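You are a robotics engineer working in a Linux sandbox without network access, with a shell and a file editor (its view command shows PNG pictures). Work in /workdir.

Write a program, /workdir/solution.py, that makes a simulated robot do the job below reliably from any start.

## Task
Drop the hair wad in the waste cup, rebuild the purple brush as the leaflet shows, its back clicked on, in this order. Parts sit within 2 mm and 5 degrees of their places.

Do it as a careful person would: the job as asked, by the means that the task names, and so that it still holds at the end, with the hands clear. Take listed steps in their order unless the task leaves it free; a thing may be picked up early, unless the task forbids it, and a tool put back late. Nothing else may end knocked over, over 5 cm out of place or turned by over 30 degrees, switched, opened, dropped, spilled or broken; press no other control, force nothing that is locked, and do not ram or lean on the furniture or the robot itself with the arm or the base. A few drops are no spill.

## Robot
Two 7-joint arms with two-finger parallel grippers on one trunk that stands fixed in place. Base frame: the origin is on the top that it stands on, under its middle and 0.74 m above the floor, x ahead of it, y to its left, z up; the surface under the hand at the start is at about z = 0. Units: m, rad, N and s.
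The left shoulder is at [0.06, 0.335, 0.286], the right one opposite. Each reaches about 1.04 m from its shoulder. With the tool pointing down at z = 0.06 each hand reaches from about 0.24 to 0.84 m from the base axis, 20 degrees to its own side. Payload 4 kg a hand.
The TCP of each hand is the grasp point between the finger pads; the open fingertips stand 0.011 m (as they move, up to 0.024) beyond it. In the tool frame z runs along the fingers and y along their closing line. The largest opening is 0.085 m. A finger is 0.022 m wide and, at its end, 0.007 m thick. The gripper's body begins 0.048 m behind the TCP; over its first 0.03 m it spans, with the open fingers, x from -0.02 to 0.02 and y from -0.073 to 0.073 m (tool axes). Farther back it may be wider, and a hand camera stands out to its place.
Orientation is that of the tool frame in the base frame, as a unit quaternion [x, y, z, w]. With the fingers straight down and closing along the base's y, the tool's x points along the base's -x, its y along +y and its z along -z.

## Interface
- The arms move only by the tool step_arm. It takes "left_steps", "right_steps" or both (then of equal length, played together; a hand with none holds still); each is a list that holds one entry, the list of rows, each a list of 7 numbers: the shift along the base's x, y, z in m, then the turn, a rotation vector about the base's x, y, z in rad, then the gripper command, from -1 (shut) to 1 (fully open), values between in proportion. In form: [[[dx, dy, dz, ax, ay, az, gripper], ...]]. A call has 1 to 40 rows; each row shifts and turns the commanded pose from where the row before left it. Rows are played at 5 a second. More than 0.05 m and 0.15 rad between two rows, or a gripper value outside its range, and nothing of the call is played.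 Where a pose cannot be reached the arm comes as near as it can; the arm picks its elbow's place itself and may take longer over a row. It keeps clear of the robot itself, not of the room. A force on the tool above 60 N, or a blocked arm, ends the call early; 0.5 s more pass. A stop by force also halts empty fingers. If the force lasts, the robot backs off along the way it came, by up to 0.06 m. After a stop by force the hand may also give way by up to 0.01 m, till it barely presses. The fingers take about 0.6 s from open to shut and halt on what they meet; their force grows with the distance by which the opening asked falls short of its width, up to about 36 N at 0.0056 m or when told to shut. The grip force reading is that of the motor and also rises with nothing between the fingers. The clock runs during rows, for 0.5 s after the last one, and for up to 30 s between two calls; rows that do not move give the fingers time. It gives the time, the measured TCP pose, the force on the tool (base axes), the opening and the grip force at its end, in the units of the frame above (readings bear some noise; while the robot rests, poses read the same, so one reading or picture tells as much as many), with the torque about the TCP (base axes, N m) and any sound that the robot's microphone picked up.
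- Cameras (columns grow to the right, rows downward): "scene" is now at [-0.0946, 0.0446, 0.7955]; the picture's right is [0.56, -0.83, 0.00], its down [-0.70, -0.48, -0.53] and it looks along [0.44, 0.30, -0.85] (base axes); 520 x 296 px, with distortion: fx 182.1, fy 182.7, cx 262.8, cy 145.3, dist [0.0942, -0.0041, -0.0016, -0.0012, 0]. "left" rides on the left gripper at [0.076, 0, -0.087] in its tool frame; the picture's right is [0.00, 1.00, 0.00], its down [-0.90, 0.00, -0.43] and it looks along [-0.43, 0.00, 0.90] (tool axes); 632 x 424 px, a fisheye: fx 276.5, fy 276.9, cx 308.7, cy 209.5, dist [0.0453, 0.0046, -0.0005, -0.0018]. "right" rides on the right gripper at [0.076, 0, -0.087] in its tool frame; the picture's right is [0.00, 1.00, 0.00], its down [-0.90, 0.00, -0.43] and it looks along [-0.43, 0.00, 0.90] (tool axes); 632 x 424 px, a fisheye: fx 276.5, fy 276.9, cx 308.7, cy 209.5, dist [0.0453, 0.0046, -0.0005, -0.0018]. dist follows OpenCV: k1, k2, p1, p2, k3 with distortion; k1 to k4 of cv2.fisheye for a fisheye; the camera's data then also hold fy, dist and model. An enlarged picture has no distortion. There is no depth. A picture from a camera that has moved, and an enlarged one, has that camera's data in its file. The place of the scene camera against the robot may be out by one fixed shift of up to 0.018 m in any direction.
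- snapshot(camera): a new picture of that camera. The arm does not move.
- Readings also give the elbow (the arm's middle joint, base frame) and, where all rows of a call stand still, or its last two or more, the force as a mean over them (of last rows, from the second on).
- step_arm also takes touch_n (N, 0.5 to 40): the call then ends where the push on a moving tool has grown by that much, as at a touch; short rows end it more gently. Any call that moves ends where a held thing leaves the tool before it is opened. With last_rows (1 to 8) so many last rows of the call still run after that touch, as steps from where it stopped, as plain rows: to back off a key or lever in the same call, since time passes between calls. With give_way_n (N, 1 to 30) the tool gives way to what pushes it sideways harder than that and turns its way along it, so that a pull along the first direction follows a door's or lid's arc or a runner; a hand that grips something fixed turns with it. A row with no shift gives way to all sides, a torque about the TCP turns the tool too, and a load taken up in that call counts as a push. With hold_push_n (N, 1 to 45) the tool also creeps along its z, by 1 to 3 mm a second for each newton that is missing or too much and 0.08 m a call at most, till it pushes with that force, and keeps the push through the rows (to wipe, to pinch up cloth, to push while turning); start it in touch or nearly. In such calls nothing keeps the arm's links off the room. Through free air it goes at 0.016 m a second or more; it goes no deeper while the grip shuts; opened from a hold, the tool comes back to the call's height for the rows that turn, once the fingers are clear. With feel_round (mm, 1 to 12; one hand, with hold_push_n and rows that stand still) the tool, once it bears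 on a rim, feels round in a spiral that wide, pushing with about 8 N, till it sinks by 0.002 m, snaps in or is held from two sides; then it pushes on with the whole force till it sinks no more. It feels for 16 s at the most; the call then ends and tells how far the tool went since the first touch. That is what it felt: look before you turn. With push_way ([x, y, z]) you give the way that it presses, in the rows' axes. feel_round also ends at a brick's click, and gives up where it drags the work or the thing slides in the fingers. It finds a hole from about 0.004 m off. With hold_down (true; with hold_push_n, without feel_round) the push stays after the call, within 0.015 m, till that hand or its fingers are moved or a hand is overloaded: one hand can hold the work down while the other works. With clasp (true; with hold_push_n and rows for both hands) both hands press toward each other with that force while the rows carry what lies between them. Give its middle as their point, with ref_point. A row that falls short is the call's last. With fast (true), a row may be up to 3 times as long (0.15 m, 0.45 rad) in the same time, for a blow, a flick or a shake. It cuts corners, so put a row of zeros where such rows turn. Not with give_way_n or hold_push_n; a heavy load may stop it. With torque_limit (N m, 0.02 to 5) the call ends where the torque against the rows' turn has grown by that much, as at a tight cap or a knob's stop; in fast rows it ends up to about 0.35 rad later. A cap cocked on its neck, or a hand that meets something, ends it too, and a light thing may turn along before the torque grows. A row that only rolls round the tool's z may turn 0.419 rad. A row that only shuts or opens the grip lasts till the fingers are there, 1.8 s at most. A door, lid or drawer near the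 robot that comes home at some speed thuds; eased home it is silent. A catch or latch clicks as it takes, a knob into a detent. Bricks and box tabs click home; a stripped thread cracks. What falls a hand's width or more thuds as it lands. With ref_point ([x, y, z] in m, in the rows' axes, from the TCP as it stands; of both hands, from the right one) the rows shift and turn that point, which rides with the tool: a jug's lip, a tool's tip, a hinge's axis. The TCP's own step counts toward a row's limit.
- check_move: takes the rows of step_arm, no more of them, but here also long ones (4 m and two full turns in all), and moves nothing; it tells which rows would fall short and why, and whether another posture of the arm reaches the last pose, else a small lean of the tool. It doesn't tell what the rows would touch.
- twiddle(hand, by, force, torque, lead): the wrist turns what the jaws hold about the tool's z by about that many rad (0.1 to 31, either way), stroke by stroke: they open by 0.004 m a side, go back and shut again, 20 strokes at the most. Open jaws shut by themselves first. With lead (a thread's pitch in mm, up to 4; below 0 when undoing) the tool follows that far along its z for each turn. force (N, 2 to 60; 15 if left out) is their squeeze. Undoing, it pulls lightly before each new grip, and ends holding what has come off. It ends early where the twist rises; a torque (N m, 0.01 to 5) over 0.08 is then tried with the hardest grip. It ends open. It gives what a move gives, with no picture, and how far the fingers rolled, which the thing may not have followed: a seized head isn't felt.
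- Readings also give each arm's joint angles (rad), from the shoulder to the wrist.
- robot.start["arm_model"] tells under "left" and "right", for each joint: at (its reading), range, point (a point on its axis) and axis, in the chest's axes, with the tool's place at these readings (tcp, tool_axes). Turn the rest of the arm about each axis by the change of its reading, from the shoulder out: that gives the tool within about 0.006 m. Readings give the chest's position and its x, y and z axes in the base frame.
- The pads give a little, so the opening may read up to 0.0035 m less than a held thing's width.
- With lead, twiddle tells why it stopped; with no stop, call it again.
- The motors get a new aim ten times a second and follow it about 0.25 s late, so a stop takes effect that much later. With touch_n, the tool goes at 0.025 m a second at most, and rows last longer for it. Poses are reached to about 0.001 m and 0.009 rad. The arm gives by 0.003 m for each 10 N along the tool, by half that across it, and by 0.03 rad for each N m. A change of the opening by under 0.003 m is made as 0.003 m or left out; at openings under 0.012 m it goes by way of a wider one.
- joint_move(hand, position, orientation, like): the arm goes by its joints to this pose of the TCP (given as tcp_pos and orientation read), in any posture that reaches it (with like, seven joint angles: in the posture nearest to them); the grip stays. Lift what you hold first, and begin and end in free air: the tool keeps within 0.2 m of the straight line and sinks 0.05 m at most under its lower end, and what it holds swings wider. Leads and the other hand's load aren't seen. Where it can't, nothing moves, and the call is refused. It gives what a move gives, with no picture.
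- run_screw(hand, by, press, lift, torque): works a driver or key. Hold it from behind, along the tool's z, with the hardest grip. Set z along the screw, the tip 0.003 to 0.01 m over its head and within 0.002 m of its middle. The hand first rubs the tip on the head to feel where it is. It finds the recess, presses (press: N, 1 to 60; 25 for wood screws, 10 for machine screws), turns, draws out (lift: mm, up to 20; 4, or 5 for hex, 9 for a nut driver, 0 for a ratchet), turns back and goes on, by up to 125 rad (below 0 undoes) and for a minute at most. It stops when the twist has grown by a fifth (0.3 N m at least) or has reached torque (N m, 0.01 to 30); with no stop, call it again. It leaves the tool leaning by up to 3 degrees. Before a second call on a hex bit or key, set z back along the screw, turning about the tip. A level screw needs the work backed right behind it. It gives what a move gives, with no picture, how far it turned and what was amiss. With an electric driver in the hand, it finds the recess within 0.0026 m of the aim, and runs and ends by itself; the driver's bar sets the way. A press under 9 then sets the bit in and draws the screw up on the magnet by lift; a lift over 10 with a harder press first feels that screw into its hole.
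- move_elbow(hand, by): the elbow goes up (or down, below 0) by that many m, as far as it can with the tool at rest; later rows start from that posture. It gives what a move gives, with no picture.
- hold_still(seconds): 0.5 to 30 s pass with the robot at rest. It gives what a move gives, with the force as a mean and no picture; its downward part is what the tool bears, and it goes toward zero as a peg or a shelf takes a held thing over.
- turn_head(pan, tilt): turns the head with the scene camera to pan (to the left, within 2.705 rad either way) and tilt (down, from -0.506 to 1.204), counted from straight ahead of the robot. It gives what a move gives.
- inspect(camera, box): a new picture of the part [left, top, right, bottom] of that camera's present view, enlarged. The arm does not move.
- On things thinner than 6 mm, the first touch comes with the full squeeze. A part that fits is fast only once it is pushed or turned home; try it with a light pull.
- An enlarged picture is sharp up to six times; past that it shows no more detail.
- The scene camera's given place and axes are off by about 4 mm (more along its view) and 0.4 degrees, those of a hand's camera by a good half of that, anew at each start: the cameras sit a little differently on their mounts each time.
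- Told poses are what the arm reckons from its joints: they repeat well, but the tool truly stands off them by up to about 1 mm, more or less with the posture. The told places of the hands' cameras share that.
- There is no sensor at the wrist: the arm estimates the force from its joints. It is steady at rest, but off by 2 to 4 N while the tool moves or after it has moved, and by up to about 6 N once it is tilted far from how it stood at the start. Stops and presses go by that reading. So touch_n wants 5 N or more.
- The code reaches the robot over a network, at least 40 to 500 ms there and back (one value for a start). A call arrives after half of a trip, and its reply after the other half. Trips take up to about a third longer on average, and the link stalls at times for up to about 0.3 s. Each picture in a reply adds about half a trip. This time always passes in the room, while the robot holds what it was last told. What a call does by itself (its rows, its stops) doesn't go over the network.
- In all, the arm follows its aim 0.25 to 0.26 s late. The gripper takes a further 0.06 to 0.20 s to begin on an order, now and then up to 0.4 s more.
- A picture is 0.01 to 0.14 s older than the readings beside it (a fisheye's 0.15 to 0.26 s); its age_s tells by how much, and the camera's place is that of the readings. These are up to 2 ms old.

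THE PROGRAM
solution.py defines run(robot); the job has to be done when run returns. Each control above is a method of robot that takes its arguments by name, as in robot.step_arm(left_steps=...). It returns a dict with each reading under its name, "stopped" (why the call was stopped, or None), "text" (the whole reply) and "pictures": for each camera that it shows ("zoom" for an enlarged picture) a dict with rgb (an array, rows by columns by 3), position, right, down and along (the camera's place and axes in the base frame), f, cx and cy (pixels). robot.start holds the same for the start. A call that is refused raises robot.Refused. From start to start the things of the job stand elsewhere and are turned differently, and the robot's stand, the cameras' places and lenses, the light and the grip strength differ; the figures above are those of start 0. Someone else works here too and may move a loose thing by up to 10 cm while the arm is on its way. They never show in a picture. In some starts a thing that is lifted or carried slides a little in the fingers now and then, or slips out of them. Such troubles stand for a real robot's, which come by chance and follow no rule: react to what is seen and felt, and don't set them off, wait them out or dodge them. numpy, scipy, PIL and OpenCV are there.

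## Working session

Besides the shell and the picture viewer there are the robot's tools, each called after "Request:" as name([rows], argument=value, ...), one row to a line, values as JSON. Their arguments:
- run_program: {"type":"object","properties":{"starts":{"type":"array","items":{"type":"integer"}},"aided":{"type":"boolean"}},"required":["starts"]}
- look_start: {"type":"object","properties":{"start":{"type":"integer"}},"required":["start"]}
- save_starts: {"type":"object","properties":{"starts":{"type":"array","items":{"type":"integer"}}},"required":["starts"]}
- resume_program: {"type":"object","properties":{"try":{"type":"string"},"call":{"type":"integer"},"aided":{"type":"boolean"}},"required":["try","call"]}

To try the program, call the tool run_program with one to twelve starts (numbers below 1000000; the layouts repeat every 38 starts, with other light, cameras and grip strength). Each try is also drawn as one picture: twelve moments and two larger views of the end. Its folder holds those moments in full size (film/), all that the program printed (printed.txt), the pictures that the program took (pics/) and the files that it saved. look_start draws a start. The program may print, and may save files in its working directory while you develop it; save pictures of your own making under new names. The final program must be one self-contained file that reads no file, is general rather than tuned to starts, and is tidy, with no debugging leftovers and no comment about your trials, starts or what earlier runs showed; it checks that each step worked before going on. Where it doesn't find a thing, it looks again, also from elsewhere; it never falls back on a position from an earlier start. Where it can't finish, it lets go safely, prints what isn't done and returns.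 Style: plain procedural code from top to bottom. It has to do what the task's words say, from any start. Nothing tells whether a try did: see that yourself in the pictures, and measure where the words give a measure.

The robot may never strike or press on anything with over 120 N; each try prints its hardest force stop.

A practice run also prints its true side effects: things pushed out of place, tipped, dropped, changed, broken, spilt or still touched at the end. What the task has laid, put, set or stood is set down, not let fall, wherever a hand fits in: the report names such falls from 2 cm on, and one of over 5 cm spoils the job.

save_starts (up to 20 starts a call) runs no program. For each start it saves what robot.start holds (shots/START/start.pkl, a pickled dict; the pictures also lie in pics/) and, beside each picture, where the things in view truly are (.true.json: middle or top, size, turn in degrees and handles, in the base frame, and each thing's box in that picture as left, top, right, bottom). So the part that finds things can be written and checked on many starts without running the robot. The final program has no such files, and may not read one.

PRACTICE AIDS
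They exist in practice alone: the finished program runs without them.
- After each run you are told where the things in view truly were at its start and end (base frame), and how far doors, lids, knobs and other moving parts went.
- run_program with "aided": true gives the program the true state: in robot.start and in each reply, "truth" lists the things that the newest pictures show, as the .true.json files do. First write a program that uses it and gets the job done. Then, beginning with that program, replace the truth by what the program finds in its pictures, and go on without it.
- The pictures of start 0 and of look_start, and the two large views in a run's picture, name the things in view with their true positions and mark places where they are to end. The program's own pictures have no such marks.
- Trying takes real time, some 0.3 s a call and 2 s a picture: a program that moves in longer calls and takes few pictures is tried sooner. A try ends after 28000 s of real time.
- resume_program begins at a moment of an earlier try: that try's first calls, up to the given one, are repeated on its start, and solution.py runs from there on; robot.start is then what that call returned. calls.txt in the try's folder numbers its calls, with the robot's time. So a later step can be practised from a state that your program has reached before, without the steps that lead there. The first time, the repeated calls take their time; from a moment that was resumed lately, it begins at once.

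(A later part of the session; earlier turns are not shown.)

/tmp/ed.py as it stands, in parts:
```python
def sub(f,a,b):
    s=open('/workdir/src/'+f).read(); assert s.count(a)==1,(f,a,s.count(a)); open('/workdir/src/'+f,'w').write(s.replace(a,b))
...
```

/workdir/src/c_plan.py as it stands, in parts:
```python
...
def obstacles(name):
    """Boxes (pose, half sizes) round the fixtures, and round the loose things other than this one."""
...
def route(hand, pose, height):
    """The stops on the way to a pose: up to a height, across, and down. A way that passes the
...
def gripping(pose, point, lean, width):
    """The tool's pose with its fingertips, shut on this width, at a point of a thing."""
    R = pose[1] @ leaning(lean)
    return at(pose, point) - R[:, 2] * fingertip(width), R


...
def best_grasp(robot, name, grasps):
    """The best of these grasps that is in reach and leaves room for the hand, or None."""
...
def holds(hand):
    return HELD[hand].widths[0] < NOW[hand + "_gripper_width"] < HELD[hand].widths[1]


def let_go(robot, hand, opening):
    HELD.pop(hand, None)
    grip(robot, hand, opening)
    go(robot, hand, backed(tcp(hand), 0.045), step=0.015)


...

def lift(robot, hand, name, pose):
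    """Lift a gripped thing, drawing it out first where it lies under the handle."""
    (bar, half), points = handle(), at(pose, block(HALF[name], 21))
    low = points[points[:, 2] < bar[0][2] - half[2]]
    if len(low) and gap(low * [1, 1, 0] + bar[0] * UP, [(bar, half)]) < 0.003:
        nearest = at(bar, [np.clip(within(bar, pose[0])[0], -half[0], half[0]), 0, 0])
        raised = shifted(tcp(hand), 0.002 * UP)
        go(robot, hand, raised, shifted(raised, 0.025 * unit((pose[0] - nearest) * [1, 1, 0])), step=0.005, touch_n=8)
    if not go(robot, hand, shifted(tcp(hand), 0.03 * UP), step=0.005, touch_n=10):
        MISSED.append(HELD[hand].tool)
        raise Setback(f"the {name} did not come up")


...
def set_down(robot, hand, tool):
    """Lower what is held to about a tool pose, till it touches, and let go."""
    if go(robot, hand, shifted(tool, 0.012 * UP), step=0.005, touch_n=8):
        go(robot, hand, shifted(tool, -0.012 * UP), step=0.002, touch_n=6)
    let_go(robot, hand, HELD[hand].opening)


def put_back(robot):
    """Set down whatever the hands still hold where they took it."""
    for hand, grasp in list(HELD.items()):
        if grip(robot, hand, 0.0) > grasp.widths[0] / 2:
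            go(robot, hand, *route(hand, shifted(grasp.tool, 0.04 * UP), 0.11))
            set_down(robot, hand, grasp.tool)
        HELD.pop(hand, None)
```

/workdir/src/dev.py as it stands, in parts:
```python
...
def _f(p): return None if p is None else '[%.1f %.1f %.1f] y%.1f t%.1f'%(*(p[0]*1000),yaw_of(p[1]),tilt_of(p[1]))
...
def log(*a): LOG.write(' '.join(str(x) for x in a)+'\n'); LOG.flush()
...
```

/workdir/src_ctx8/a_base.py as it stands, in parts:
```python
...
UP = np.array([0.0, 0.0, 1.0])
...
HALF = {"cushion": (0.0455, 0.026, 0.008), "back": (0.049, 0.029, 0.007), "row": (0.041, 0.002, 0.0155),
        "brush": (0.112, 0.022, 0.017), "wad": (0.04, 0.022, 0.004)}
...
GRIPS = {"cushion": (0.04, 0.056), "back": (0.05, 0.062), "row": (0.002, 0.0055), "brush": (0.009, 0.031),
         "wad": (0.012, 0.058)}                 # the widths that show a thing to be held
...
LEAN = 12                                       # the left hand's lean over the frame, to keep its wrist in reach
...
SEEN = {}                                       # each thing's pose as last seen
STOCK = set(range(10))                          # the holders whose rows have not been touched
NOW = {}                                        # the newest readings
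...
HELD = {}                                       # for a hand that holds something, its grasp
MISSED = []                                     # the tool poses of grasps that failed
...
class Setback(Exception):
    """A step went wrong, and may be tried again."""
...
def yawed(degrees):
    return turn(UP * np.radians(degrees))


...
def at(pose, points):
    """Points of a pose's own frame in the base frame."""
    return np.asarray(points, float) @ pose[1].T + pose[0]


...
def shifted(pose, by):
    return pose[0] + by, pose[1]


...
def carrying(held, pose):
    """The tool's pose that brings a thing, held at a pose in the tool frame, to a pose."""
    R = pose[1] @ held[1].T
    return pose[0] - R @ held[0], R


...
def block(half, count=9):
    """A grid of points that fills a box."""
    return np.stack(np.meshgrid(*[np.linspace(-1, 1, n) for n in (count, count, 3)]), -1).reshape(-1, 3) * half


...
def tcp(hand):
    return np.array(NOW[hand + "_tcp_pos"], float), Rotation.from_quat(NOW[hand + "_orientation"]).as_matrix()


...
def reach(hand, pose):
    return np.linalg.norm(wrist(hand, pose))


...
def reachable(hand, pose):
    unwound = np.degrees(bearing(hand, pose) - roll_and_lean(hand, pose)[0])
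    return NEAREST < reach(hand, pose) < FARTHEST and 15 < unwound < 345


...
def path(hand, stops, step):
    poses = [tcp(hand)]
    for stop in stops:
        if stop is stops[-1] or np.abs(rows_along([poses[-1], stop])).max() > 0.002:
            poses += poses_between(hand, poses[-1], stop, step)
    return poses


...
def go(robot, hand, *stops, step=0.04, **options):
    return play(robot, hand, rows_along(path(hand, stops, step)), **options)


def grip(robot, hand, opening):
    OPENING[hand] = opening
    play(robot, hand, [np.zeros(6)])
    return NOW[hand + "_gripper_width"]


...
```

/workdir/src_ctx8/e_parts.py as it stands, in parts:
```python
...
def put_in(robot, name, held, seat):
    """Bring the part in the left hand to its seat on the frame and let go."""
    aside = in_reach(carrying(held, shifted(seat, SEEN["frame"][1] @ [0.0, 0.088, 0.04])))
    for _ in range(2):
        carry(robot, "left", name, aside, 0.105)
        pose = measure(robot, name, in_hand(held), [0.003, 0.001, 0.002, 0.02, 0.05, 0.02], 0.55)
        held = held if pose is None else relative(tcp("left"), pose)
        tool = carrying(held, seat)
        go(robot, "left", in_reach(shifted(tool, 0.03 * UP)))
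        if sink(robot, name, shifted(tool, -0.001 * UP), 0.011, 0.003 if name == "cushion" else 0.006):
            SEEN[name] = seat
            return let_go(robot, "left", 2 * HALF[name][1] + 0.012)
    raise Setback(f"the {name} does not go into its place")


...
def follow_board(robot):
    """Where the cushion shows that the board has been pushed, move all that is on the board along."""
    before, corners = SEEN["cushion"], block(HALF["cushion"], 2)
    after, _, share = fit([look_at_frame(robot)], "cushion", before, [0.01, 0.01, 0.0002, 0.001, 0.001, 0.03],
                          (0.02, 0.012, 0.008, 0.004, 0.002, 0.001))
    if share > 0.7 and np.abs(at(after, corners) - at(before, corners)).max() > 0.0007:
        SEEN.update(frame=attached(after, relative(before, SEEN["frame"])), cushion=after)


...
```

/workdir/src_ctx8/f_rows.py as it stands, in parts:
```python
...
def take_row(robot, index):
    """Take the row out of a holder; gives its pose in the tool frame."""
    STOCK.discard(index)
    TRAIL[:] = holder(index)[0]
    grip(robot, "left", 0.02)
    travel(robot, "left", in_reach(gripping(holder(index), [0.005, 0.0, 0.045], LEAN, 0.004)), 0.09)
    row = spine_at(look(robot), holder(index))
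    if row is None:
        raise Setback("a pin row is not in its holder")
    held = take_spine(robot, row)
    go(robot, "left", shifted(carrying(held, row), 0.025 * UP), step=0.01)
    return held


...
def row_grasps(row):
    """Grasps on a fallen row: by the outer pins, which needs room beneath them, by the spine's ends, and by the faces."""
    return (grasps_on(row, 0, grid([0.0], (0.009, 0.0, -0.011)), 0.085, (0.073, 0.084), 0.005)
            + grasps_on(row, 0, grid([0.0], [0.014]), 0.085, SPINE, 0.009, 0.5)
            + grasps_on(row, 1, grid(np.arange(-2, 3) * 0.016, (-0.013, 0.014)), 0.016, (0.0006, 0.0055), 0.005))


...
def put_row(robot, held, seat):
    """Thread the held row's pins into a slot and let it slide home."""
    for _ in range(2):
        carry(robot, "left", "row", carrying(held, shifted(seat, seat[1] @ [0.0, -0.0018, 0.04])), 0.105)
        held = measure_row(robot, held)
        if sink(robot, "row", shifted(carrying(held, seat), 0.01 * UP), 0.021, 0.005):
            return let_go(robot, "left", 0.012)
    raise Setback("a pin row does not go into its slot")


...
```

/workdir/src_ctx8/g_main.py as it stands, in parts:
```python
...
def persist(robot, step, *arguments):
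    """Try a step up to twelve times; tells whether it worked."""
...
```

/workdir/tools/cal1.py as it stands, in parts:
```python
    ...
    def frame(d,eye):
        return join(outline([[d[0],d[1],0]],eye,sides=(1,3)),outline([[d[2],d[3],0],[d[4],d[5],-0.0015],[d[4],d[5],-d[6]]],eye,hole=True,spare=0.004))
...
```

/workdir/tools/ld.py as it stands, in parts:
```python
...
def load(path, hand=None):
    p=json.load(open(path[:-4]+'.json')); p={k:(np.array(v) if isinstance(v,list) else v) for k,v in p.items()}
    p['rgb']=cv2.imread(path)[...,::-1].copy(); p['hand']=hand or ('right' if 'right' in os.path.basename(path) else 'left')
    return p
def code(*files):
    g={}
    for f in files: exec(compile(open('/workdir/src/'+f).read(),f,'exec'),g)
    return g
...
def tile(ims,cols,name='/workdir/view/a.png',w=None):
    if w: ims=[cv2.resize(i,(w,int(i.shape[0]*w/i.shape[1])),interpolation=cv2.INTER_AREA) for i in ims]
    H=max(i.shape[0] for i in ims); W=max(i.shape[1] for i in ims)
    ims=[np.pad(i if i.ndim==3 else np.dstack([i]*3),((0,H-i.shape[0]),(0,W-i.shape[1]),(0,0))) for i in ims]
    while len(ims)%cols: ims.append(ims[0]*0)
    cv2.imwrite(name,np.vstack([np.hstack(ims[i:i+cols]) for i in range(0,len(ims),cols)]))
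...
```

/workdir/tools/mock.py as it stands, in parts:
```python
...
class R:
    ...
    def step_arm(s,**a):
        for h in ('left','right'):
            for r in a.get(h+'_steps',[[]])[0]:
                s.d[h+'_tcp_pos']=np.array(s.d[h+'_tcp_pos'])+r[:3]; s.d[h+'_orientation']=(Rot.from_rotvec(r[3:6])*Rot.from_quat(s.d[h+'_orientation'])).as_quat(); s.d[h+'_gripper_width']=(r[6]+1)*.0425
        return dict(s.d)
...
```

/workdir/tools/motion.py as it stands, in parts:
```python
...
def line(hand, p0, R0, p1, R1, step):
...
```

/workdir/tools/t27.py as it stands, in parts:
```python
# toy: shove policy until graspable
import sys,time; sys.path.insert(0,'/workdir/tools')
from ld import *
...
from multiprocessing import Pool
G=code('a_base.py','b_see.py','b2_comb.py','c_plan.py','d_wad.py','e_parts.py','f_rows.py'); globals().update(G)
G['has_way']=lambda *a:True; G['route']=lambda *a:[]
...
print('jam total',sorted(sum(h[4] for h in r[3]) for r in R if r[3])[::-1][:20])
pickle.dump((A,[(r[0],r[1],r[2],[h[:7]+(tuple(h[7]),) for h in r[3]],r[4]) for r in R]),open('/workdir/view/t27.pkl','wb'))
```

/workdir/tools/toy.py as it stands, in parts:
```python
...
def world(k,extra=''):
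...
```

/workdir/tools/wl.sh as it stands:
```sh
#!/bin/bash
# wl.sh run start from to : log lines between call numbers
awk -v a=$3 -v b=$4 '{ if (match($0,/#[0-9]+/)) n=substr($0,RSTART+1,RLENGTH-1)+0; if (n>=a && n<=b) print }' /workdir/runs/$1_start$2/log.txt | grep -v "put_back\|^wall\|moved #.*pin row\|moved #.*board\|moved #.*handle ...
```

```bash
cd /workdir; cat > tools/t28.py <<'EOF'
import sys,time; sys.path.insert(0,'/workdir/tools')
from ld import *
G=code('a_base.py','b_see.py','b2_comb.py','c_plan.py','d_wad.py','e_parts.py','f_rows.py'); globals().update(G)
A,R=pickle.load(open('/workdir/view/t27.pkl','rb')); A={a[0]:a for a in A}; ims=[]
sel=[r for r in sorted(R,key=lambda r:r[0]) if (r[3] or r[1]=='noshove') and (len(sys.argv)<2 or r[1] in('stuck','noshove'))]
for r in sel[:48]:
    i,k,t,_,fr=A[r[0]]; F=(np.r_[fr,0.04],yawed(90)); SEEN.clear(); SEEN['frame']=F; STOCK.clear(); STOCK.update(range(k+1,10))
    row=r[3][0][6] if r[3] else r[4]; im=np.full((200,200,3),235,np.uint8); c=row[0]
    P=lambda p:np.int32(np.round((100+(np.atleast_2d(p)-c)[:,[1,0]]*[-1400,-1400])*8))
    for pose,half in obstacles('row')[1:]:
        top=pose[0][2]+half[2]; col=(150,190,215) if top<0.015 else (150,130,110) if top<0.03 else (90,90,90) if half[1]<0.003 else (170,110,170)
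        cv2.fillConvexPoly(im,cv2.convexHull(P(at(pose,block(half,2)))),col,cv2.LINE_AA,3)
    for x in np.linspace(-.037,.037,11): cv2.line(im,*map(tuple,P(at(row,[[x,0,-.0155],[x,0,.0155]]))),(255,255,255),1,cv2.LINE_AA,3)
    cv2.line(im,*map(tuple,P(at(row,[[-.041,0,.014],[.041,0,.014]]))),(0,0,255),3,cv2.LINE_AA,3)
    for q in at(row,[[-.037,0,-.0155],[.037,0,-.0155],[-.041,0,.014],[.041,0,.014]]): cv2.putText(im,'%d'%(q[2]*1000),tuple(P(q)[0]//8),0,.42,(0,0,0),1,cv2.LINE_AA)
    if r[3]:
        g=r[3][0][7]; cv2.arrowedLine(im,tuple(P(g[2][0])[0]//8),tuple(P(g[2][0]+g[6])[0]//8),(0,160,0),2)
    cv2.putText(im,'%d %s%d x%.2f'%(i,r[1][:5],len(r[3]),c[0]),(2,12),0,.42,(200,0,0),1,cv2.LINE_AA); ims.append(np.pad(im,((1,1),(1,1),(0,0))))
tile(ims,8)
EOF
python3 tools/t28.py
```

```text
(no output)
```

View /workdir/view/a.png

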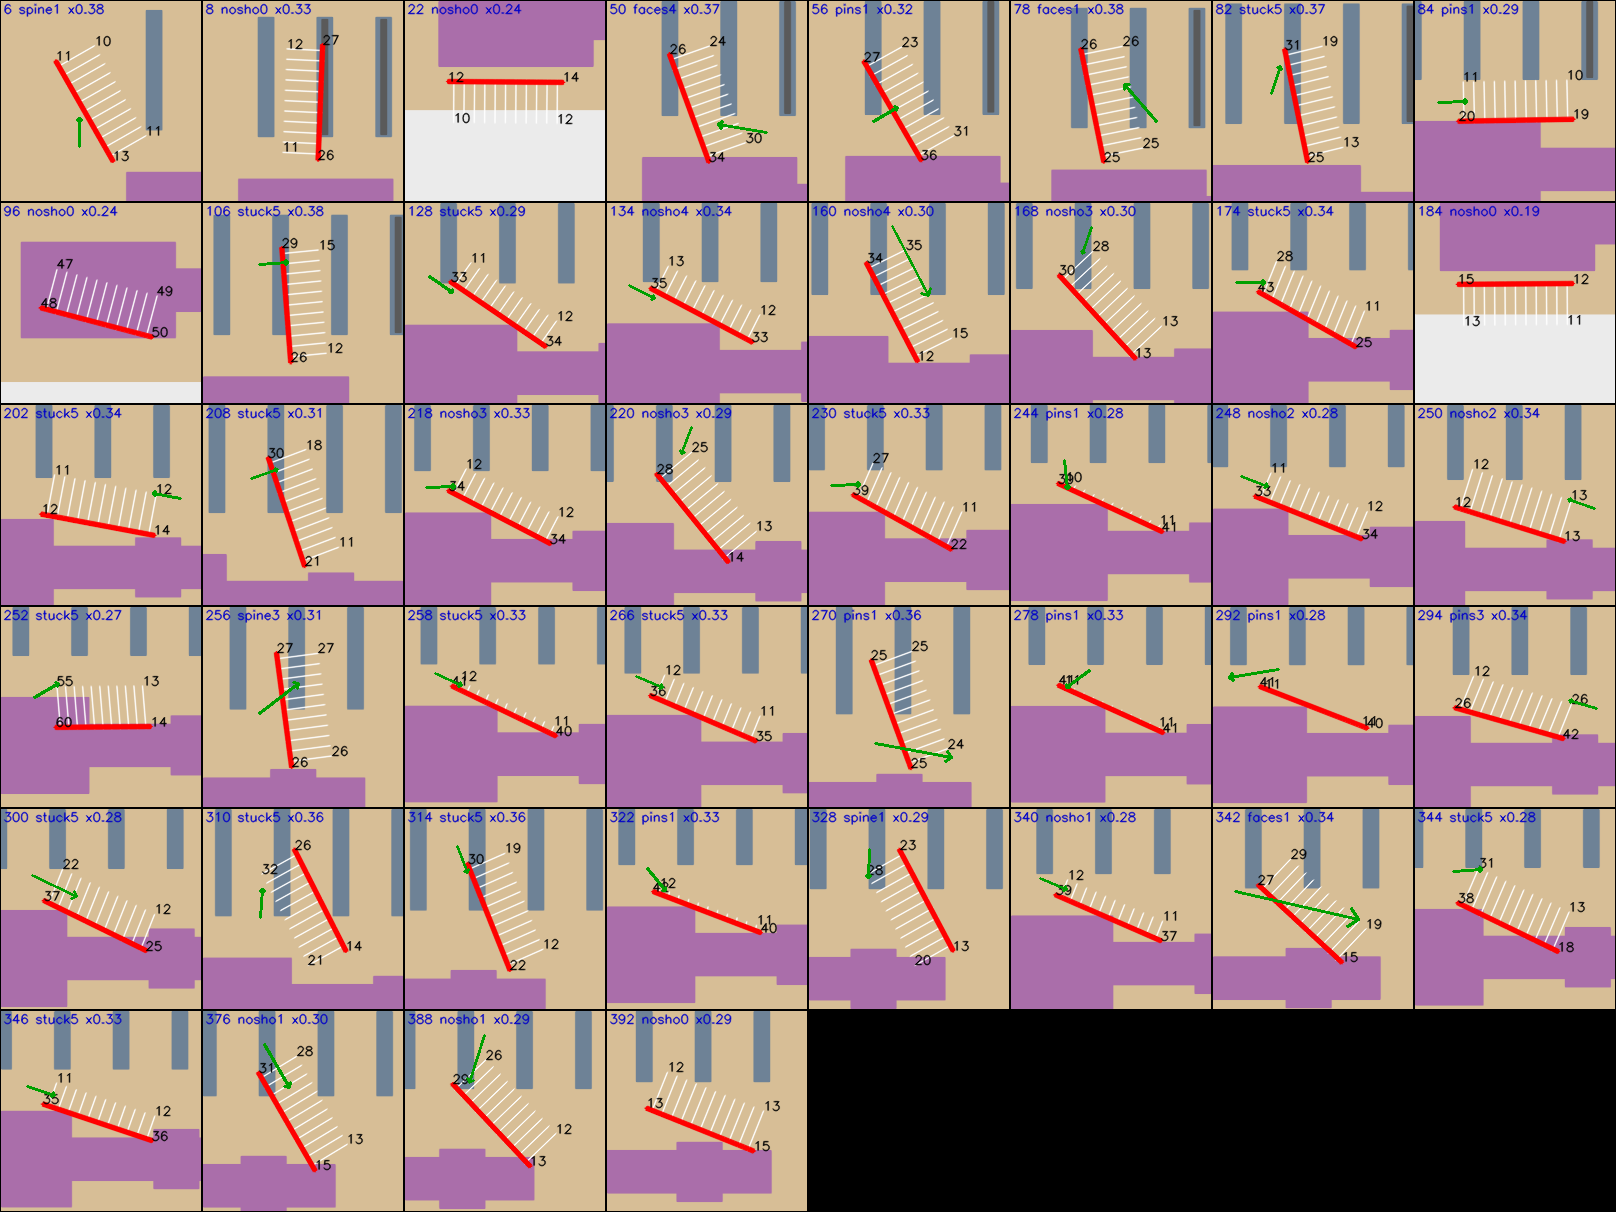

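```bash
cd /workdir; grep -H "held thing left" runs/02[2-4]*/log.txt runs/03[2-7]*/log.txt runs/027*/log.txt | grep -v "right hand" | sed 's/stop stopped in//; s/(left hand): the held thing left the tool;//; s/runs\///; s/\/log.txt//' | cut -c1-120; grep -H "slipped" runs/0[23]*/log.txt | sed 's/runs\///; s/\/log.txt//' | cut -c1-100
```

```text
022_start16:  #79  row 5   [0.3981, 0.0457, 0.1049] 0.0 0.2502
022_start21:  #256  row 7   [0.3645, 0.4385, 0.1056] 0.0 0.2493
022_start22:  #38  row 6   [0.382, 0.4299, 0.1048] 0.0 0.2501
022_start8:  #207  row 3   [0.3581, 0.3783, 0.0863] 0.0 0.2497
024_start37:  #64  row 5   [0.4769, 0.1061, 0.1413] 0.0 0.2511
024_start37:#65 SETBACK in bin_wad stopped in row 5  the commanded pose is now the measured one
024_start8:  #39  row 4   [0.2497, 0.6143, 0.0715] 0.0 0.25
024_start8:  #204  row 4   [0.332, 0.4982, 0.1053] 0.0 0.2508
024_start8:#205 SETBACK in fit_row stopped in row 4  the commanded pose is now the measured one
032_start0:  #171  row 6   [0.2964, 0.0669, 0.1221] 0.0 0.2504
032_start0:#172 SETBACK in fit_row stopped in row 6  the commanded pose is now the measured one
034_start4:  #220  row 3   [0.3299, 0.0051, 0.1013] 0.0 0.2507
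034_start4:  #252  row 1   [0.3755, 0.0414, 0.0383] 0.0 0.2508
034_start4:  #285  row 3   [0.3215, 0.015, 0.1019] 0.0 0.2507
035_start10:  #158  row 2   [0.3225, 0.5382, 0.1025] 0.0 0.2512
035_start10:#159 SETBACK in bin_wad stopped in row 2  the commanded pose is now the measured one 
035_start25:  #316  row 3   [0.3517, 0.4425, 0.1348] 0.0 0.251
035_start25:#317 SETBACK in find_brush stopped in row 3  the commanded pose is now the measured one 
035_start25:#317 SETBACK in return_brush stopped in row 3  the commanded pose is now the measured one 
036_start0:  #157  row 7   [0.4168, -0.0319, 0.059] 0.0 0.2509
036_start7:  #66  row 12  [0.4189, -0.0312, 0.0634] 0.0 0.2499
036_start7:#67 SETBACK in strip_brush stopped in row 12  the commanded pose is now the measured one 
036_start7:  #88  row 6   [0.3817, -0.0398, 0.0538] 0.0 0.2499
036_start7:  #205  row 1   [0.3502, 0.0345, 0.0586] 0.0 0.2513
037_start3:  #343  row 7   [0.3384, 0.1706, 0.1211] 0.0 0.2501
037_start3:#344 SETBACK in fit_row stopped in row 7  the commanded pose is now the measured one 
037_start6:  #106  row 1   [0.4272, -0.0341, 0.0316] 0.0 0.25
037_start9:  #391  row 15  [0.2892, 0.2086, 0.1087] 0.0 0.25
027_start7:  #75  row 1   [0.259, 0.1106, 0.0478] 0.0276 0.25
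022_start8:#208 SETBACK in fit_rows the row slipped out
024_start8:#39 SETBACK in bin_wad the brush slipped out
025_start33:#97 SETBACK in bin_wad the wad slipped out
025_start33:#126 SETBACK in bin_wad the wad slipped out
025_start33:#155 SETBACK in bin_wad the wad slipped out
025_start33:#184 SETBACK in bin_wad the wad slipped out
026_start25:#112 SETBACK in bin_wad the wad slipped out
```

```bash
cd /workdir; cat > tools/t29.py <<'EOF'
# toy: hard fraction by place and yaw of release
import sys,time; sys.path.insert(0,'/workdir/tools')
from ld import *
import toy,mujoco
from collections import Counter
from multiprocessing import Pool
G=code('a_base.py','b_see.py','b2_comb.py','c_plan.py','d_wad.py','e_parts.py','f_rows.py'); globals().update(G)
G['has_way']=lambda *a:True; G['route']=lambda *a:[]
def seg(name,k):
    h=np.array([.0355-.042*k,-.107,.087,-90]); c=np.array([0,.0043*(4.5-k),.087,0]); l=np.array([0,-.107,.087,-90]); T=np.array([0,0,0,90])
    return {'straight':(h,c),'lift':(h-[0,0,.02,0],h),'turn_here':(h,h+T),'line':(h,l),'line_turned':(h+T,l+T),'line_turning':(h,l+T),'cross':(l,c-T),'cross_turned':(l+T,c),'cross_turning':(l,c),'turn_there':(c-T,c),'hover':(c,c-[0,0,.005,0])}[name]
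def one(a):
    name,i=a; rng=np.random.default_rng(i); k=i%10; m=toy.world(k); a,b=seg(name,k); t=rng.uniform(); d=mujoco.MjData(m); q=a+t*(b-a)
    n=max(np.linalg.norm((b-a)[:3])/.04,abs(b[3]-a[3])/8,1)/5+.1; f=rng.uniform(.3,1)
    d.qpos[:3]=q[:3]; d.qpos[3:7]=np.roll(Rotation.from_euler('z',q[3],degrees=True).as_quat(),1)
    d.qvel[:3]=f*(b-a)[:3]/n; d.qvel[3:6]=[rng.normal()*.5,rng.normal()*.5,f*np.radians(b[3]-a[3])/n]; mujoco.mj_step(m,d,2000)
    p,R=toy.pose(d); fr=[(0.245,0.47),(0.295,0.42)][i//10%2]
    F=(np.r_[fr,0.04],yawed(90)); SEEN.clear(); SEEN['frame']=F; SEEN['cushion']=F; SEEN['brush']=(at(F,[0.145,-0.055,-0.011]),np.eye(3))
    MISSED.clear(); STOCK.clear(); STOCK.update(range(k+1,10))
    g=best_grasp(None,'row',row_grasps((np.r_[fr,0]+F[1]@(p-R[:,2]*0.0155),F[1]@R)))
    return ({0.073:'pins',0.08:'spine',0.028:'across'}.get(g.widths[0],'faces') if g else 'HARD'),n,(k,t,(p,R))
P=Pool(2); out={}
for name in sys.argv[1:]:
    R=P.map(one,[(name,i) for i in range(80)]); out[name]=[r[2] for r in R]; print(name,'%.1fs'%np.mean([r[1] for r in R]),dict(Counter(r[0] for r in R)),flush=True)
pickle.dump(out,open('/workdir/view/drops2.pkl','wb'))
EOF
export OMP_NUM_THREADS=1 OPENBLAS_NUM_THREADS=1; time timeout 570 python3 tools/t29.py lift straight turn_here line line_turned line_turning cross cross_turned cross_turning turn_there hover
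```

```text
lift 0.3s {'faces': 63, 'pins': 16, 'spine': 1}
straight 2.4s {'spine': 29, 'pins': 18, 'faces': 17, 'HARD': 16}
turn_here 2.4s {'spine': 43, 'pins': 14, 'HARD': 7, 'faces': 16}
line 0.9s {'spine': 39, 'pins': 31, 'faces': 10}
line_turned 0.9s {'faces': 38, 'HARD': 4, 'pins': 16, 'spine': 22}
line_turning 2.4s {'spine': 57, 'faces': 10, 'HARD': 4, 'pins': 9}
cross 0.6s {'faces': 55, 'HARD': 5, 'pins': 11, 'spine': 9}
cross_turned 0.6s {'HARD': 17, 'spine': 30, 'pins': 30, 'faces': 3}
cross_turning 2.4s {'spine': 37, 'pins': 21, 'HARD': 15, 'faces': 7}
turn_there 2.4s {'faces': 44, 'pins': 33, 'spine': 3}
hover 0.3s {'pins': 65, 'faces': 10, 'spine': 3, 'HARD': 2}
real	8m49.937s
user	16m39.364s
sys	0m0.412s
```

```bash
cd /workdir; for f in $(grep -l " drag " runs/03[3-6]*/log.txt); do echo == $f; grep " drag \|locate\|find_brush\|lying" $f | cut -c1-130 | grep -B1 -A1 " drag "; done
```

```text
== runs/035_start0/log.txt
#50 t93 find_brush [301.0 398.0 26.0] y-2.0 t0.0 T[([307, 398, 57], 1.0, 9)]
#57 t114 drag [-0.001 -0.018  0.   ]
#65 t125 find_brush [304.0 398.0 26.0] y7.0 t0.0 T[([310, 396, 57], 3.0, 9)]
#73 t149 drag [-0.007 -0.017  0.   ]
#80 t159 find_brush [299.0 394.0 26.0] y3.0 t0.0 T[([305, 395, 58], 5.0, 10)]
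== runs/035_start2/log.txt
#50 t86 find_brush [350.0 447.0 26.0] y0.0 t0.0 T[([358, 447, 57], 2.0, 9)]
#57 t107 drag [ 0.    -0.018  0.   ]
#65 t119 find_brush [352.0 447.0 26.0] y7.0 t0.0 T[([359, 445, 57], 5.0, 10)]
#72 t140 drag [0.03  0.004 0.   ]
#83 t153 find_brush [393.0 451.0 26.0] y5.0 t0.0 T[([398, 449, 50], 1.0, 8)]
#90 t175 drag [0.09  0.008 0.   ]
#101 t187 find_brush [441.0 454.0 26.0] y0.0 t0.0 T[([441, 455, 32], 1.0, 6)]
#108 t212 drag [0.018 0.    0.   ]
#116 t223 find_brush [444.0 455.0 26.0] y3.0 t0.0 T[([444, 454, 32], 1.0, 8)]
#124 t248 drag [ 0.016 -0.008  0.   ]
#131 t257 find_brush [448.0 454.0 26.0] y4.0 t0.0 T[([447, 453, 30], 2.0, 4)]
#138 t282 drag [0.075 0.05  0.   ]
== runs/035_start7/log.txt
#462 t466 locate wad [294.9 421.6 14.0] y6.3 t89.3 T[([296, 425, 50], 9.0, 3)]
#469 t497 drag [ 0.003 -0.03   0.   ]
== runs/036_start10/log.txt
#154 t258 locate wad [475.6 26.3 4.0] y-166.1 t9.3 T[([474, 26, 11], 13.0, 2)]
#161 t298 drag [0.036 0.035 0.   ]
#188 t338 locate wad [510.0 60.4 4.5] y-168.6 t8.9 T[([509, 59, 11], 13.0, 3)]
```

```bash
cd /workdir; tools/wl.sh 037 6 70 135 | cut -c1-260; for s in 0 14; do grep -B8 -A6 "missed its grip" runs/032_start$s/log.txt | grep -v "check\|search" | cut -c1-250 | head -16; done
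```

```text
#70 t122 fit cushion [301.3 39.6 14.5] y107.7 t8.9 share 1.00 guess [303.4 38.2 11.0] y104.0 t0.0 T[([302, 39, 14], 108.0, 9)]
#70 t122 lying [301.3 39.6 14.9] y107.7 t8.9
#72 t128 best_grasp cushion of 1344: ('left', -2.3, '[300.8 38.7 34.0] y107.3 t177.7', 0.04)
#76 t142 close_on left [301.2 39.9 33.5] y107.2 t177.4 w0.0445 cost -2.3 q[1.2 0.6 0.3]
#82 t154 set_down left [425.8 -26.5 26.3] y89.9 t171.5
#82 t154 lay_out None
   moved #86 red brush cushion [0.302, 0.039, 0.014] [0.427, -0.03, 0.008] 90.0 0
#86 t157 search back None s0.00 T[([207, 86, 16], 173.0, 12)]
#86 t157 search cushion [426.1 -30.6 11.0] y89.0 t0.0 s0.83 T[([427, -30, 8], 90.0, 0)]
#88 t158 fit cushion [426.3 -30.0 8.2] y90.1 t0.3 share 1.00 guess [426.1 -30.6 11.0] y89.0 t0.0 T[([427, -30, 8], 90.0, 0)]
#88 t158 lying [426.3 -30.0 8.2] y90.1 t0.3
#89 t158 best_grasp cushion of 2: ('left', 0.1, '[426.3 -34.2 31.8] y-89.9 t168.3', 0.04)
#102 t182 fit frame [245.3 470.5 39.9] y90.0 t0.0 share 0.94 [ 0.7  1.2 -1.7 -1.9 -1.2  2.9] T[([245, 405, 43], -90.0, 0)]
  #106 stop stopped in row 1 (left hand): the held thing left the tool;  [0.4272, -0.0341, 0.0316] 0.0 0.25
#108 SETBACK in close_on the left hand missed its grip [(104, 0.0715, 0.0675, 0.25, 0.0, False), (105, 0.0335, 0.0675, 0.25, 0.0, False), (106, 0.0316, 0.0, 0.25, 0.0, True)]
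#108 SETBACK in fit_cushion the left hand missed its grip 
   moved #112 red brush cushion [0.427, -0.03, 0.008] [0.403, -0.099, 0.008] 104.0 0
#112 t206 search back None s0.00 T[([207, 86, 16], 173.0, 12)]
#112 t206 search cushion [402.3 -101.0 11.0] y104.0 t0.0 s0.76 T[([403, -99, 8], 104.0, 0)]
#116 t209 search back None s0.00 T[([207, 86, 16], 173.0, 12)]
#116 t209 search cushion [403.3 -100.0 11.0] y104.0 t0.0 s0.84 T[([403, -99, 8], 104.0, 0)]
#118 t211 fit cushion [402.7 -98.4 8.1] y103.9 t0.5 share 1.00 guess [403.3 -100.0 11.0] y104.0 t0.0 T[([403, -99, 8], 104.0, 0)]
#118 t211 lying [402.7 -98.4 8.4] y103.9 t0.5
#119 t211 best_grasp cushion of 2: ('left', 0.0, '[403.7 -102.3 32.0] y-76.1 t168.5', 0.04)
#132 t235 fit frame [245.1 470.5 39.8] y90.0 t0.0 share 0.96 [ 1.   1.2 -1.6 -2.  -2.1  2.5] T[([245, 405, 43], -90.0, 0)]
#50 t98 lay_out None
   moved #55 red brush cushion [0.198, 0.26, 0.02] [0.426, -0.03, 0.008] 89.0 0
#57 t109 fit cushion [426.7 -29.9 8.3] y89.5 t0.2 share 1.00 guess [426.4 -31.1 11.0] y89.0 t0.0 T[([426, -30, 8], 89.0, 0)]
#57 t109 fit cushion [426.7 -29.9 8.3] y89.5 t0.2 share 1.00 guess [426.7 -29.9 8.3] y89.5 t0.2 T[([426, -30, 8], 89.0, 0)]
#57 t109 lying [426.7 -29.9 8.1] y89.5 t0.2
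#58 t109 best_grasp cushion of 2: ('left', 0.8, '[426.8 -34.1 31.7] y-90.5 t168.1', 0.04)
#64 SETBACK in close_on the left hand missed its grip
#64 SETBACK in fit_cushion the left hand missed its grip
#64 t125 put_back None
   moved #68 red brush cushion [0.426, -0.03, 0.008] [0.425, -0.097, 0.008] 89.0 0
#53 t103 lay_out None
   moved #58 red brush cushion [0.172, 0.245, 0.018] [0.424, -0.03, 0.008] 89.0 0
#60 t114 fit cushion [424.2 -29.7 8.2] y89.5 t0.3 share 1.00 guess [424.6 -31.3 11.0] y89.0 t0.0 T[([424, -30, 8], 89.0, 0)]
#60 t114 fit cushion [424.2 -29.7 8.2] y89.5 t0.3 share 1.00 guess [424.2 -29.7 8.2] y89.5 t0.3 T[([424, -30, 8], 89.0, 0)]
#60 t114 lying [424.2 -29.7 8.2] y89.5 t0.3
#61 t114 best_grasp cushion of 2: ('left', 0.8, '[424.1 -33.8 31.8] y-90.5 t168.2', 0.04)
#67 SETBACK in close_on the left hand missed its grip
#67 SETBACK in fit_cushion the left hand missed its grip
#67 t128 put_back None
   moved #71 red brush cushion [0.424, -0.03, 0.008] [0.486, 0.0, 0.008] 101.0 0
--
   moved #689 hair wad [0.379, 0.616, 0.051] [0.393, 0.615, 0.051] -1.0 0
   moved #689 red brush cushion [0.251, 0.47, 0.04] [0.263, 0.472, 0.04] -91.0 0
   moved #689 purple brush back [0.195, 0.115, 0.019] [0.2, 0.118, 0.019] -174.0 0
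   moved #689 purple brush handle [0.251, 0.406, 0.043] [0.262, 0.407, 0.043] -91.0 0
   moved #689 brush board [0.306, 0.426, 0.023] [0.317, 0.426, 0.023] -91.0 0
```

```bash
cd /workdir; python3 - <<'EOF'
import sys; sys.path.insert(0,'tools')
from ed import *
sub('c_plan.py','''def lift(robot, hand, name, pose):
''','''def ease_up(robot, hand, name):
    """Raise what a hand holds by 3 cm. Where it is caught on something, leave it there."""
    before = tcp(hand)
    go(robot, hand, shifted(before, 0.002 * UP))
    free = go(robot, hand, shifted(before, 0.03 * UP), step=0.004, touch_n=7)
    if not holds(hand):
        raise Setback(f"the {name} slipped out")
    if not free:
        MISSED.append(before)
        go(robot, hand, before, step=0.004, touch_n=7)
        let_go(robot, hand, HELD[hand].opening)
        raise Setback(f"the {name} did not come up")


def lift(robot, hand, name, pose):
''')
sub('c_plan.py','''    if not go(robot, hand, shifted(tcp(hand), 0.03 * UP), step=0.005, touch_n=10):
        MISSED.append(HELD[hand].tool)
        raise Setback(f"the {name} did not come up")
''','''    ease_up(robot, hand, name)
''')
sub('c_plan.py','''        if grip(robot, hand, 0.0) > grasp.widths[0] / 2:
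            go(robot, hand, *route(hand, shifted(grasp.tool, 0.04 * UP), 0.11))
            set_down(robot, hand, grasp.tool)
        HELD.pop(hand, None)
''','''        if grip(robot, hand, 0.0) > grasp.widths[0] / 2:
            go(robot, hand, *route(hand, shifted(grasp.tool, 0.04 * UP), 0.11))
            set_down(robot, hand, grasp.tool)
        HELD.pop(hand, None)
''')
sub('e_parts.py','''            return let_go(robot, "left", 2 * HALF[name][1] + 0.012)
''','''            return let_go(robot, "left", 2 * HALF[name][1] + 0.012)
        ease_up(robot, "left", name)
''')
sub('f_rows.py','''            return let_go(robot, "left", 0.012)
''','''            return let_go(robot, "left", 0.012)
        ease_up(robot, "left", "row")
''')
sub('f_rows.py','''    """Take the row out of a holder; gives its pose in the tool frame."""''','''    """Take the row out of a holder, along the empty holders and across to the frame; gives its pose in the tool frame."""''')
sub('f_rows.py','''    go(robot, "left", shifted(carrying(held, row), 0.025 * UP), step=0.01)
    return held
''','''    places = [row[0] + rise * UP for rise in (0.008, 0.016, 0.025, 0.044)]
    places += [np.r_[place[:2], places[-1][2]] for place in at(SEEN["frame"], [[0.0, -0.107, 0.0], [0.0, 0.0, 0.0]])]
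    go(robot, "left", *[carrying(held, (place, row[1])) for place in places])
    return held
''')
sub('e_parts.py','''    if share > 0.7 and np.abs(''','''    if share < 0.3:
        raise Setback("the cushion is not seen in the frame")
    if share > 0.7 and np.abs(''')
EOF
python3 - <<'EOF'
import sys; sys.path.insert(0,'/workdir/tools')
from ld import *
G=code('a_base.py','b_see.py','b2_comb.py','c_plan.py','d_wad.py','e_parts.py','f_rows.py'); globals().update(G)
for fr in (.245,.47),(.295,.37),(.295,.42),(.295,.52):
    F=(np.r_[fr,0.04],yawed(90))
    for yaw in (0,30,60,90):
        t=gripping((F[0]+0.0315*UP,yawed(yaw)),[0,0,.0105],LEAN,.004); print(fr,yaw,round(reach('left',t),3),reachable('left',t),end=' | ')
    print()
EOF
```

```text
(0.245, 0.47) 0 0.315 True | (0.245, 0.47) 30 0.325 True | (0.245, 0.47) 60 0.321 True | (0.245, 0.47) 90 0.305 True | 
(0.295, 0.37) 0 0.33 True | (0.295, 0.37) 30 0.328 True | (0.295, 0.37) 60 0.312 True | (0.295, 0.37) 90 0.286 True | 
(0.295, 0.42) 0 0.34 True | (0.295, 0.42) 30 0.343 True | (0.295, 0.42) 60 0.332 True | (0.295, 0.42) 90 0.309 True | 
(0.295, 0.52) 0 0.379 True | (0.295, 0.52) 30 0.39 True | (0.295, 0.52) 60 0.387 True | (0.295, 0.52) 90 0.371 True | 
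```

```bash
cd /workdir; cat > src/xe.py <<'EOF'

# ======== dev: drops after a number of rows in the hand
FUSE=[None]
_play=play
def play(robot,hand,rows,**o):
    if FUSE[0] is not None and hand in HELD and HELD[hand].widths==GRIPS['row'] and np.abs(rows).max()>0 and NOW[hand+'_gripper_width']>0.002:
        if FUSE[0]<len(rows):
            n=FUSE[0]; FUSE[0]=None; rows=(list(rows)+[np.zeros(6)]*3)[:n+3]
            NOW.update(robot.step_arm(**{hand+'_steps':[[[float(v) for v in r]+[-1.0 if i<n else -0.6] for i,r in enumerate(rows)]]}))
            _play(robot,hand,[np.zeros(6)]); NOW['stopped']='injected'; log('#%d t0 INJECT row'%SPY.n,n,_f(tcp(hand))); return False
        FUSE[0]-=len(rows)
    return _play(robot,hand,rows,**o)
def seed(robot): return np.random.default_rng(int(robot.start['pictures']['left']['rgb'].sum()))
def run(robot):
    NOW.update(robot.start); cover=np.zeros(10); r=seed(robot)
    ok=persist(robot,get_ready) and persist(robot,fit_cushion)
    res=[]
    for index in range(10):
        if not ok: break
        FUSE[0]=int(r.integers(3,28)) if index in (0,3,6,9) else None
        ok=persist(robot,fit_row,index,cover); res.append(int(ok))
    ok=ok and persist(robot,fit_back)
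    persist(robot,clear_hands); print('ok',res,ok)
EOF
tools/build.sh g_main.py xe.py dev.py; python3 tools/mock.py | tail -2
```

```text
get_ready: the views of the frame don't agree
ok [] False
```

Request:
run_program(starts=[5,11,13,17], aided=true)

```text
start 5: the program ran to its end; ended at 6112 s after 2854 calls; force stops 0; side effects: none; picture: runs/040_start5/film.png
truly, at the start (base frame, m): hair wad middle [0.373, 0.615, 0.051], turned 0.0 degrees; waste cup top [0.33, 0.723, 0.016], turned -90.0 degrees; red brush cushion middle [0.196, 0.231, 0.02], turned 163.0 degrees; pin row middle [0.352, 0.505, 0.027], turned 0.0 degrees; pin row middle [0.352, 0.463, 0.027], turned 0.0 degrees; pin row middle [0.352, 0.421, 0.027], turned 0.0 degrees; pin row middle [0.352, 0.379, 0.027], turned 0.0 degrees; pin row middle [0.352, 0.337, 0.027], turned 0.0 degrees; pin row middle [0.352, 0.295, 0.027], turned 0.0 degrees; pin row middle [0.352, 0.253, 0.027], turned 0.0 degrees; pin row middle [0.352, 0.211, 0.027], turned 0.0 degrees; pin row middle [0.352, 0.169, 0.027], turned 0.0 degrees; pin row middle [0.352, 0.127, 0.027], turned 0.0 degrees; purple brush back middle [0.236, 0.068, 0.018], turned 160.0 degrees; purple brush handle middle [0.245, 0.405, 0.043], turned -90.0 degrees; brush leaflet middle [0.559, 0.389, 0.133], turned -90.0 degrees
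truly, at the end (base frame, m): hair wad middle [0.373, 0.615, 0.051], turned 0.0 degrees; waste cup top [0.33, 0.723, 0.016], turned -90.0 degrees; red brush cushion middle [0.246, 0.469, 0.04], turned 90.0 degrees; pin row middle [0.231, 0.47, 0.032], turned 90.0 degrees; pin row middle [0.227, 0.469, 0.032], turned -90.0 degrees; pin row middle [0.235, 0.47, 0.032], turned 90.0 degrees; pin row middle [0.239, 0.47, 0.032], turned 90.0 degrees; pin row middle [0.244, 0.469, 0.032], turned 90.0 degrees; pin row middle [0.248, 0.47, 0.032], turned 90.0 degrees; pin row middle [0.252, 0.469, 0.032], turned 90.0 degrees; pin row middle [0.257, 0.47, 0.032], turned 90.0 degrees; pin row middle [0.261, 0.469, 0.032], turned 90.0 degrees; pin row middle [0.246, 0.484, 0.049], turned 1.0 degrees; purple brush back middle [0.236, 0.067, 0.017], turned 161.0 degrees; hairbrush middle [0.3, 0.615, 0.029], turned 0.0 degrees; waste cup middle [0.33, 0.723, 0.042], turned -90.0 degrees
fit_row: the row slipped out
fit_row: a pin row does not go into its slot
fit_row: the left hand fell short
fit_row: the left hand fell short
fit_row: a pin row does not go into its slot
fit_row: injected
fit_row: the row slipped out
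fit_row: injected
fit_row: not found: a pin row
fit_row: not found: a pin row
fit_row: not found: a pin row
fit_row: not found: a pin row
fit_row: not found: a pin row
fit_row: not found: a pin row
fit_row: not found: a pin row
fit_row: not found: a pin row
fit_row: not found: a pin row
fit_row: not found: a pin row
fit_row: not found: a pin row
ok [1, 1, 1, 1, 1, 1, 1, 1, 1, 0] False

start 11: the program ran to its end; ended at 5679 s after 2462 calls; force stops 0; side effects: none; picture: runs/040_start11/film.png
truly, at the start (base frame, m): hair wad middle [0.452, 0.541, 0.051], turned -2.0 degrees; waste cup top [0.38, 0.673, 0.016], turned -90.0 degrees; red brush cushion middle [0.244, 0.198, 0.02], turned 66.0 degrees; pin row middle [0.402, 0.455, 0.027], turned 0.0 degrees; pin row middle [0.402, 0.413, 0.027], turned 0.0 degrees; pin row middle [0.402, 0.371, 0.027], turned 0.0 degrees; pin row middle [0.402, 0.329, 0.027], turned 0.0 degrees; pin row middle [0.402, 0.287, 0.027], turned 0.0 degrees; pin row middle [0.402, 0.245, 0.027], turned 0.0 degrees; pin row middle [0.402, 0.203, 0.027], turned 0.0 degrees; pin row middle [0.402, 0.161, 0.027], turned 0.0 degrees; pin row middle [0.402, 0.119, 0.027], turned 0.0 degrees; pin row middle [0.402, 0.077, 0.027], turned 0.0 degrees; purple brush back middle [0.285, 0.058, 0.019], turned -103.0 degrees; hairbrush middle [0.379, 0.543, 0.029], turned -2.0 degrees; brush leaflet middle [0.621, 0.369, 0.133], turned -91.0 degrees
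truly, at the end (base frame, m): hair wad middle [0.452, 0.541, 0.051], turned -2.0 degrees; waste cup top [0.38, 0.673, 0.016], turned -90.0 degrees; red brush cushion middle [0.295, 0.42, 0.04], turned -90.0 degrees; pin row middle [0.276, 0.42, 0.032], turned 90.0 degrees; pin row middle [0.28, 0.42, 0.032], turned 90.0 degrees; pin row middle [0.285, 0.42, 0.032], turned 90.0 degrees; pin row middle [0.289, 0.419, 0.032], turned -90.0 degrees; pin row middle [0.293, 0.42, 0.032], turned 90.0 degrees; pin row middle [0.297, 0.42, 0.032], turned 90.0 degrees; pin row middle [0.302, 0.42, 0.032], turned 90.0 degrees; pin row middle [0.306, 0.42, 0.032], turned 90.0 degrees; pin row middle [0.31, 0.42, 0.032], turned 90.0 degrees; pin row middle [0.297, 0.436, 0.049], turned 8.0 degrees; purple brush back middle [0.285, 0.058, 0.019], turned -103.0 degrees; waste cup middle [0.38, 0.673, 0.042], turned -90.0 degrees; hairbrush middle [0.379, 0.543, 0.029], turned -2.0 degrees
fit_row: the row slipped out
fit_row: injected
fit_row: no room to grip the row where it lay
fit_row: the row slipped out
fit_row: injected
fit_row: not found: a pin row
fit_row: not found: a pin row
fit_row: not found: a pin row
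fit_row: not found: a pin row
fit_row: not found: a pin row
fit_row: not found: a pin row
fit_row: not found: a pin row
fit_row: not found: a pin row
fit_row: not found: a pin row
fit_row: not found: a pin row
fit_row: not found: a pin row
ok [1, 1, 1, 1, 1, 1, 1, 1, 1, 0] False

start 13: the program ran to its end; ended at 918 s after 554 calls; force stops 0; side effects: none; picture: runs/040_start13/film.png
truly, at the start (base frame, m): hair wad middle [0.372, 0.615, 0.051], turned 0.0 degrees; waste cup top [0.33, 0.723, 0.016], turned -90.0 degrees; red brush cushion middle [0.245, 0.225, 0.02], turned 0.0 degrees; pin row middle [0.352, 0.505, 0.027], turned 0.0 degrees; pin row middle [0.352, 0.463, 0.027], turned 0.0 degrees; pin row middle [0.352, 0.421, 0.027], turned 0.0 degrees; pin row middle [0.352, 0.379, 0.027], turned 0.0 degrees; pin row middle [0.352, 0.337, 0.027], turned 0.0 degrees; pin row middle [0.352, 0.295, 0.027], turned 0.0 degrees; pin row middle [0.352, 0.253, 0.027], turned 0.0 degrees; pin row middle [0.352, 0.211, 0.027], turned 0.0 degrees; pin row middle [0.352, 0.169, 0.027], turned 0.0 degrees; pin row middle [0.352, 0.127, 0.027], turned 0.0 degrees; purple brush back middle [0.148, 0.173, 0.013], turned 93.0 degrees; hairbrush middle [0.3, 0.615, 0.029], turned 0.0 degrees; brush board middle [0.3, 0.425, 0.023], turned -90.0 degrees
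truly, at the end (base frame, m): hair wad middle [0.372, 0.615, 0.051], turned 0.0 degrees; red brush cushion middle [0.244, 0.47, 0.04], turned 90.0 degrees; pin row middle [0.225, 0.469, 0.032], turned 90.0 degrees; pin row middle [0.229, 0.47, 0.032], turned 90.0 degrees; pin row middle [0.233, 0.47, 0.032], turned 90.0 degrees; pin row middle [0.238, 0.469, 0.032], turned 90.0 degrees; pin row middle [0.242, 0.469, 0.032], turned 91.0 degrees; pin row middle [0.246, 0.469, 0.032], turned 90.0 degrees; pin row middle [0.25, 0.47, 0.032], turned 90.0 degrees; pin row middle [0.255, 0.47, 0.032], turned 91.0 degrees; pin row middle [0.259, 0.47, 0.032], turned 91.0 degrees; purple brush back middle [0.244, 0.47, 0.047], turned -90.0 degrees; hairbrush middle [0.299, 0.615, 0.029], turned 0.0 degrees; waste cup middle [0.329, 0.723, 0.042], turned -90.0 degrees; brush board middle [0.3, 0.425, 0.023], turned -90.0 degrees; purple brush handle middle [0.244, 0.405, 0.043], turned -90.0 degrees
fit_row: the row slipped out
fit_row: the row slipped out
fit_row: the row slipped out
fit_row: the row slipped out
ok [1, 1, 1, 1, 1, 1, 1, 1, 1, 1] True

start 17: the program ran to its end; ended at 3310 s after 1906 calls; force stops 0; side effects: none; picture: runs/040_start17/film.png
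truly, at the start (base frame, m): hair wad middle [0.373, 0.615, 0.051], turned 0.0 degrees; waste cup top [0.33, 0.723, 0.016], turned -90.0 degrees; red brush cushion middle [0.156, 0.194, 0.015], turned 132.0 degrees; pin row middle [0.352, 0.505, 0.027], turned 0.0 degrees; pin row middle [0.352, 0.463, 0.027], turned 0.0 degrees; pin row middle [0.352, 0.421, 0.027], turned 0.0 degrees; pin row middle [0.352, 0.379, 0.027], turned 0.0 degrees; pin row middle [0.352, 0.337, 0.027], turned 0.0 degrees; pin row middle [0.352, 0.295, 0.027], turned 0.0 degrees; pin row middle [0.352, 0.253, 0.027], turned 0.0 degrees; pin row middle [0.352, 0.211, 0.027], turned 0.0 degrees; pin row middle [0.352, 0.169, 0.027], turned 0.0 degrees; pin row middle [0.352, 0.127, 0.027], turned 0.0 degrees; purple brush back middle [0.183, 0.053, 0.014], turned 49.0 degrees; brush leaflet middle [0.562, 0.323, 0.133], turned -86.0 degrees; hairbrush middle [0.3, 0.615, 0.029], turned 0.0 degrees
truly, at the end (base frame, m): hair wad middle [0.359, 0.613, 0.051], turned -4.0 degrees; waste cup top [0.324, 0.723, 0.016], turned -94.0 degrees; red brush cushion middle [0.222, 0.476, 0.04], turned -94.0 degrees; pin row middle [0.202, 0.477, 0.032], turned 86.0 degrees; pin row middle [0.207, 0.477, 0.032], turned 86.0 degrees; pin row middle [0.211, 0.477, 0.032], turned 86.0 degrees; pin row middle [0.215, 0.476, 0.032], turned 86.0 degrees; pin row middle [0.22, 0.476, 0.032], turned 86.0 degrees; pin row middle [0.224, 0.476, 0.032], turned 86.0 degrees; pin row middle [0.227, 0.475, 0.048], turned 87.0 degrees; pin row middle [0.375, -0.046, 0.001], turned 106.0 degrees; pin row middle [0.31, 0.17, 0.027], turned -4.0 degrees; pin row middle [0.307, 0.128, 0.027], turned -4.0 degrees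; purple brush back middle [0.144, 0.056, 0.014], turned 71.0 degrees; hairbrush middle [0.286, 0.618, 0.029], turned -4.0 degrees; waste cup middle [0.324, 0.723, 0.042], turned -94.0 degrees
fit_row: the row slipped out
fit_row: no room to grip the row where it lay
fit_row: the left hand missed its grip
fit_row: injected
fit_row: injected
fit_row: no room to grip the row where it lay
fit_row: the left hand missed its grip
fit_row: not found: a pin row
fit_row: the left hand missed its grip
fit_row: a pin row does not go into its slot
fit_row: a pin row does not go into its slot
fit_row: a pin row does not go into its slot
fit_row: a pin row does not go into its slot
fit_row: a pin row does not go into its slot
fit_row: a pin row does not go into its slot
fit_row: a pin row does not go into its slot
ok [1, 1, 1, 1, 1, 1, 0] False
```

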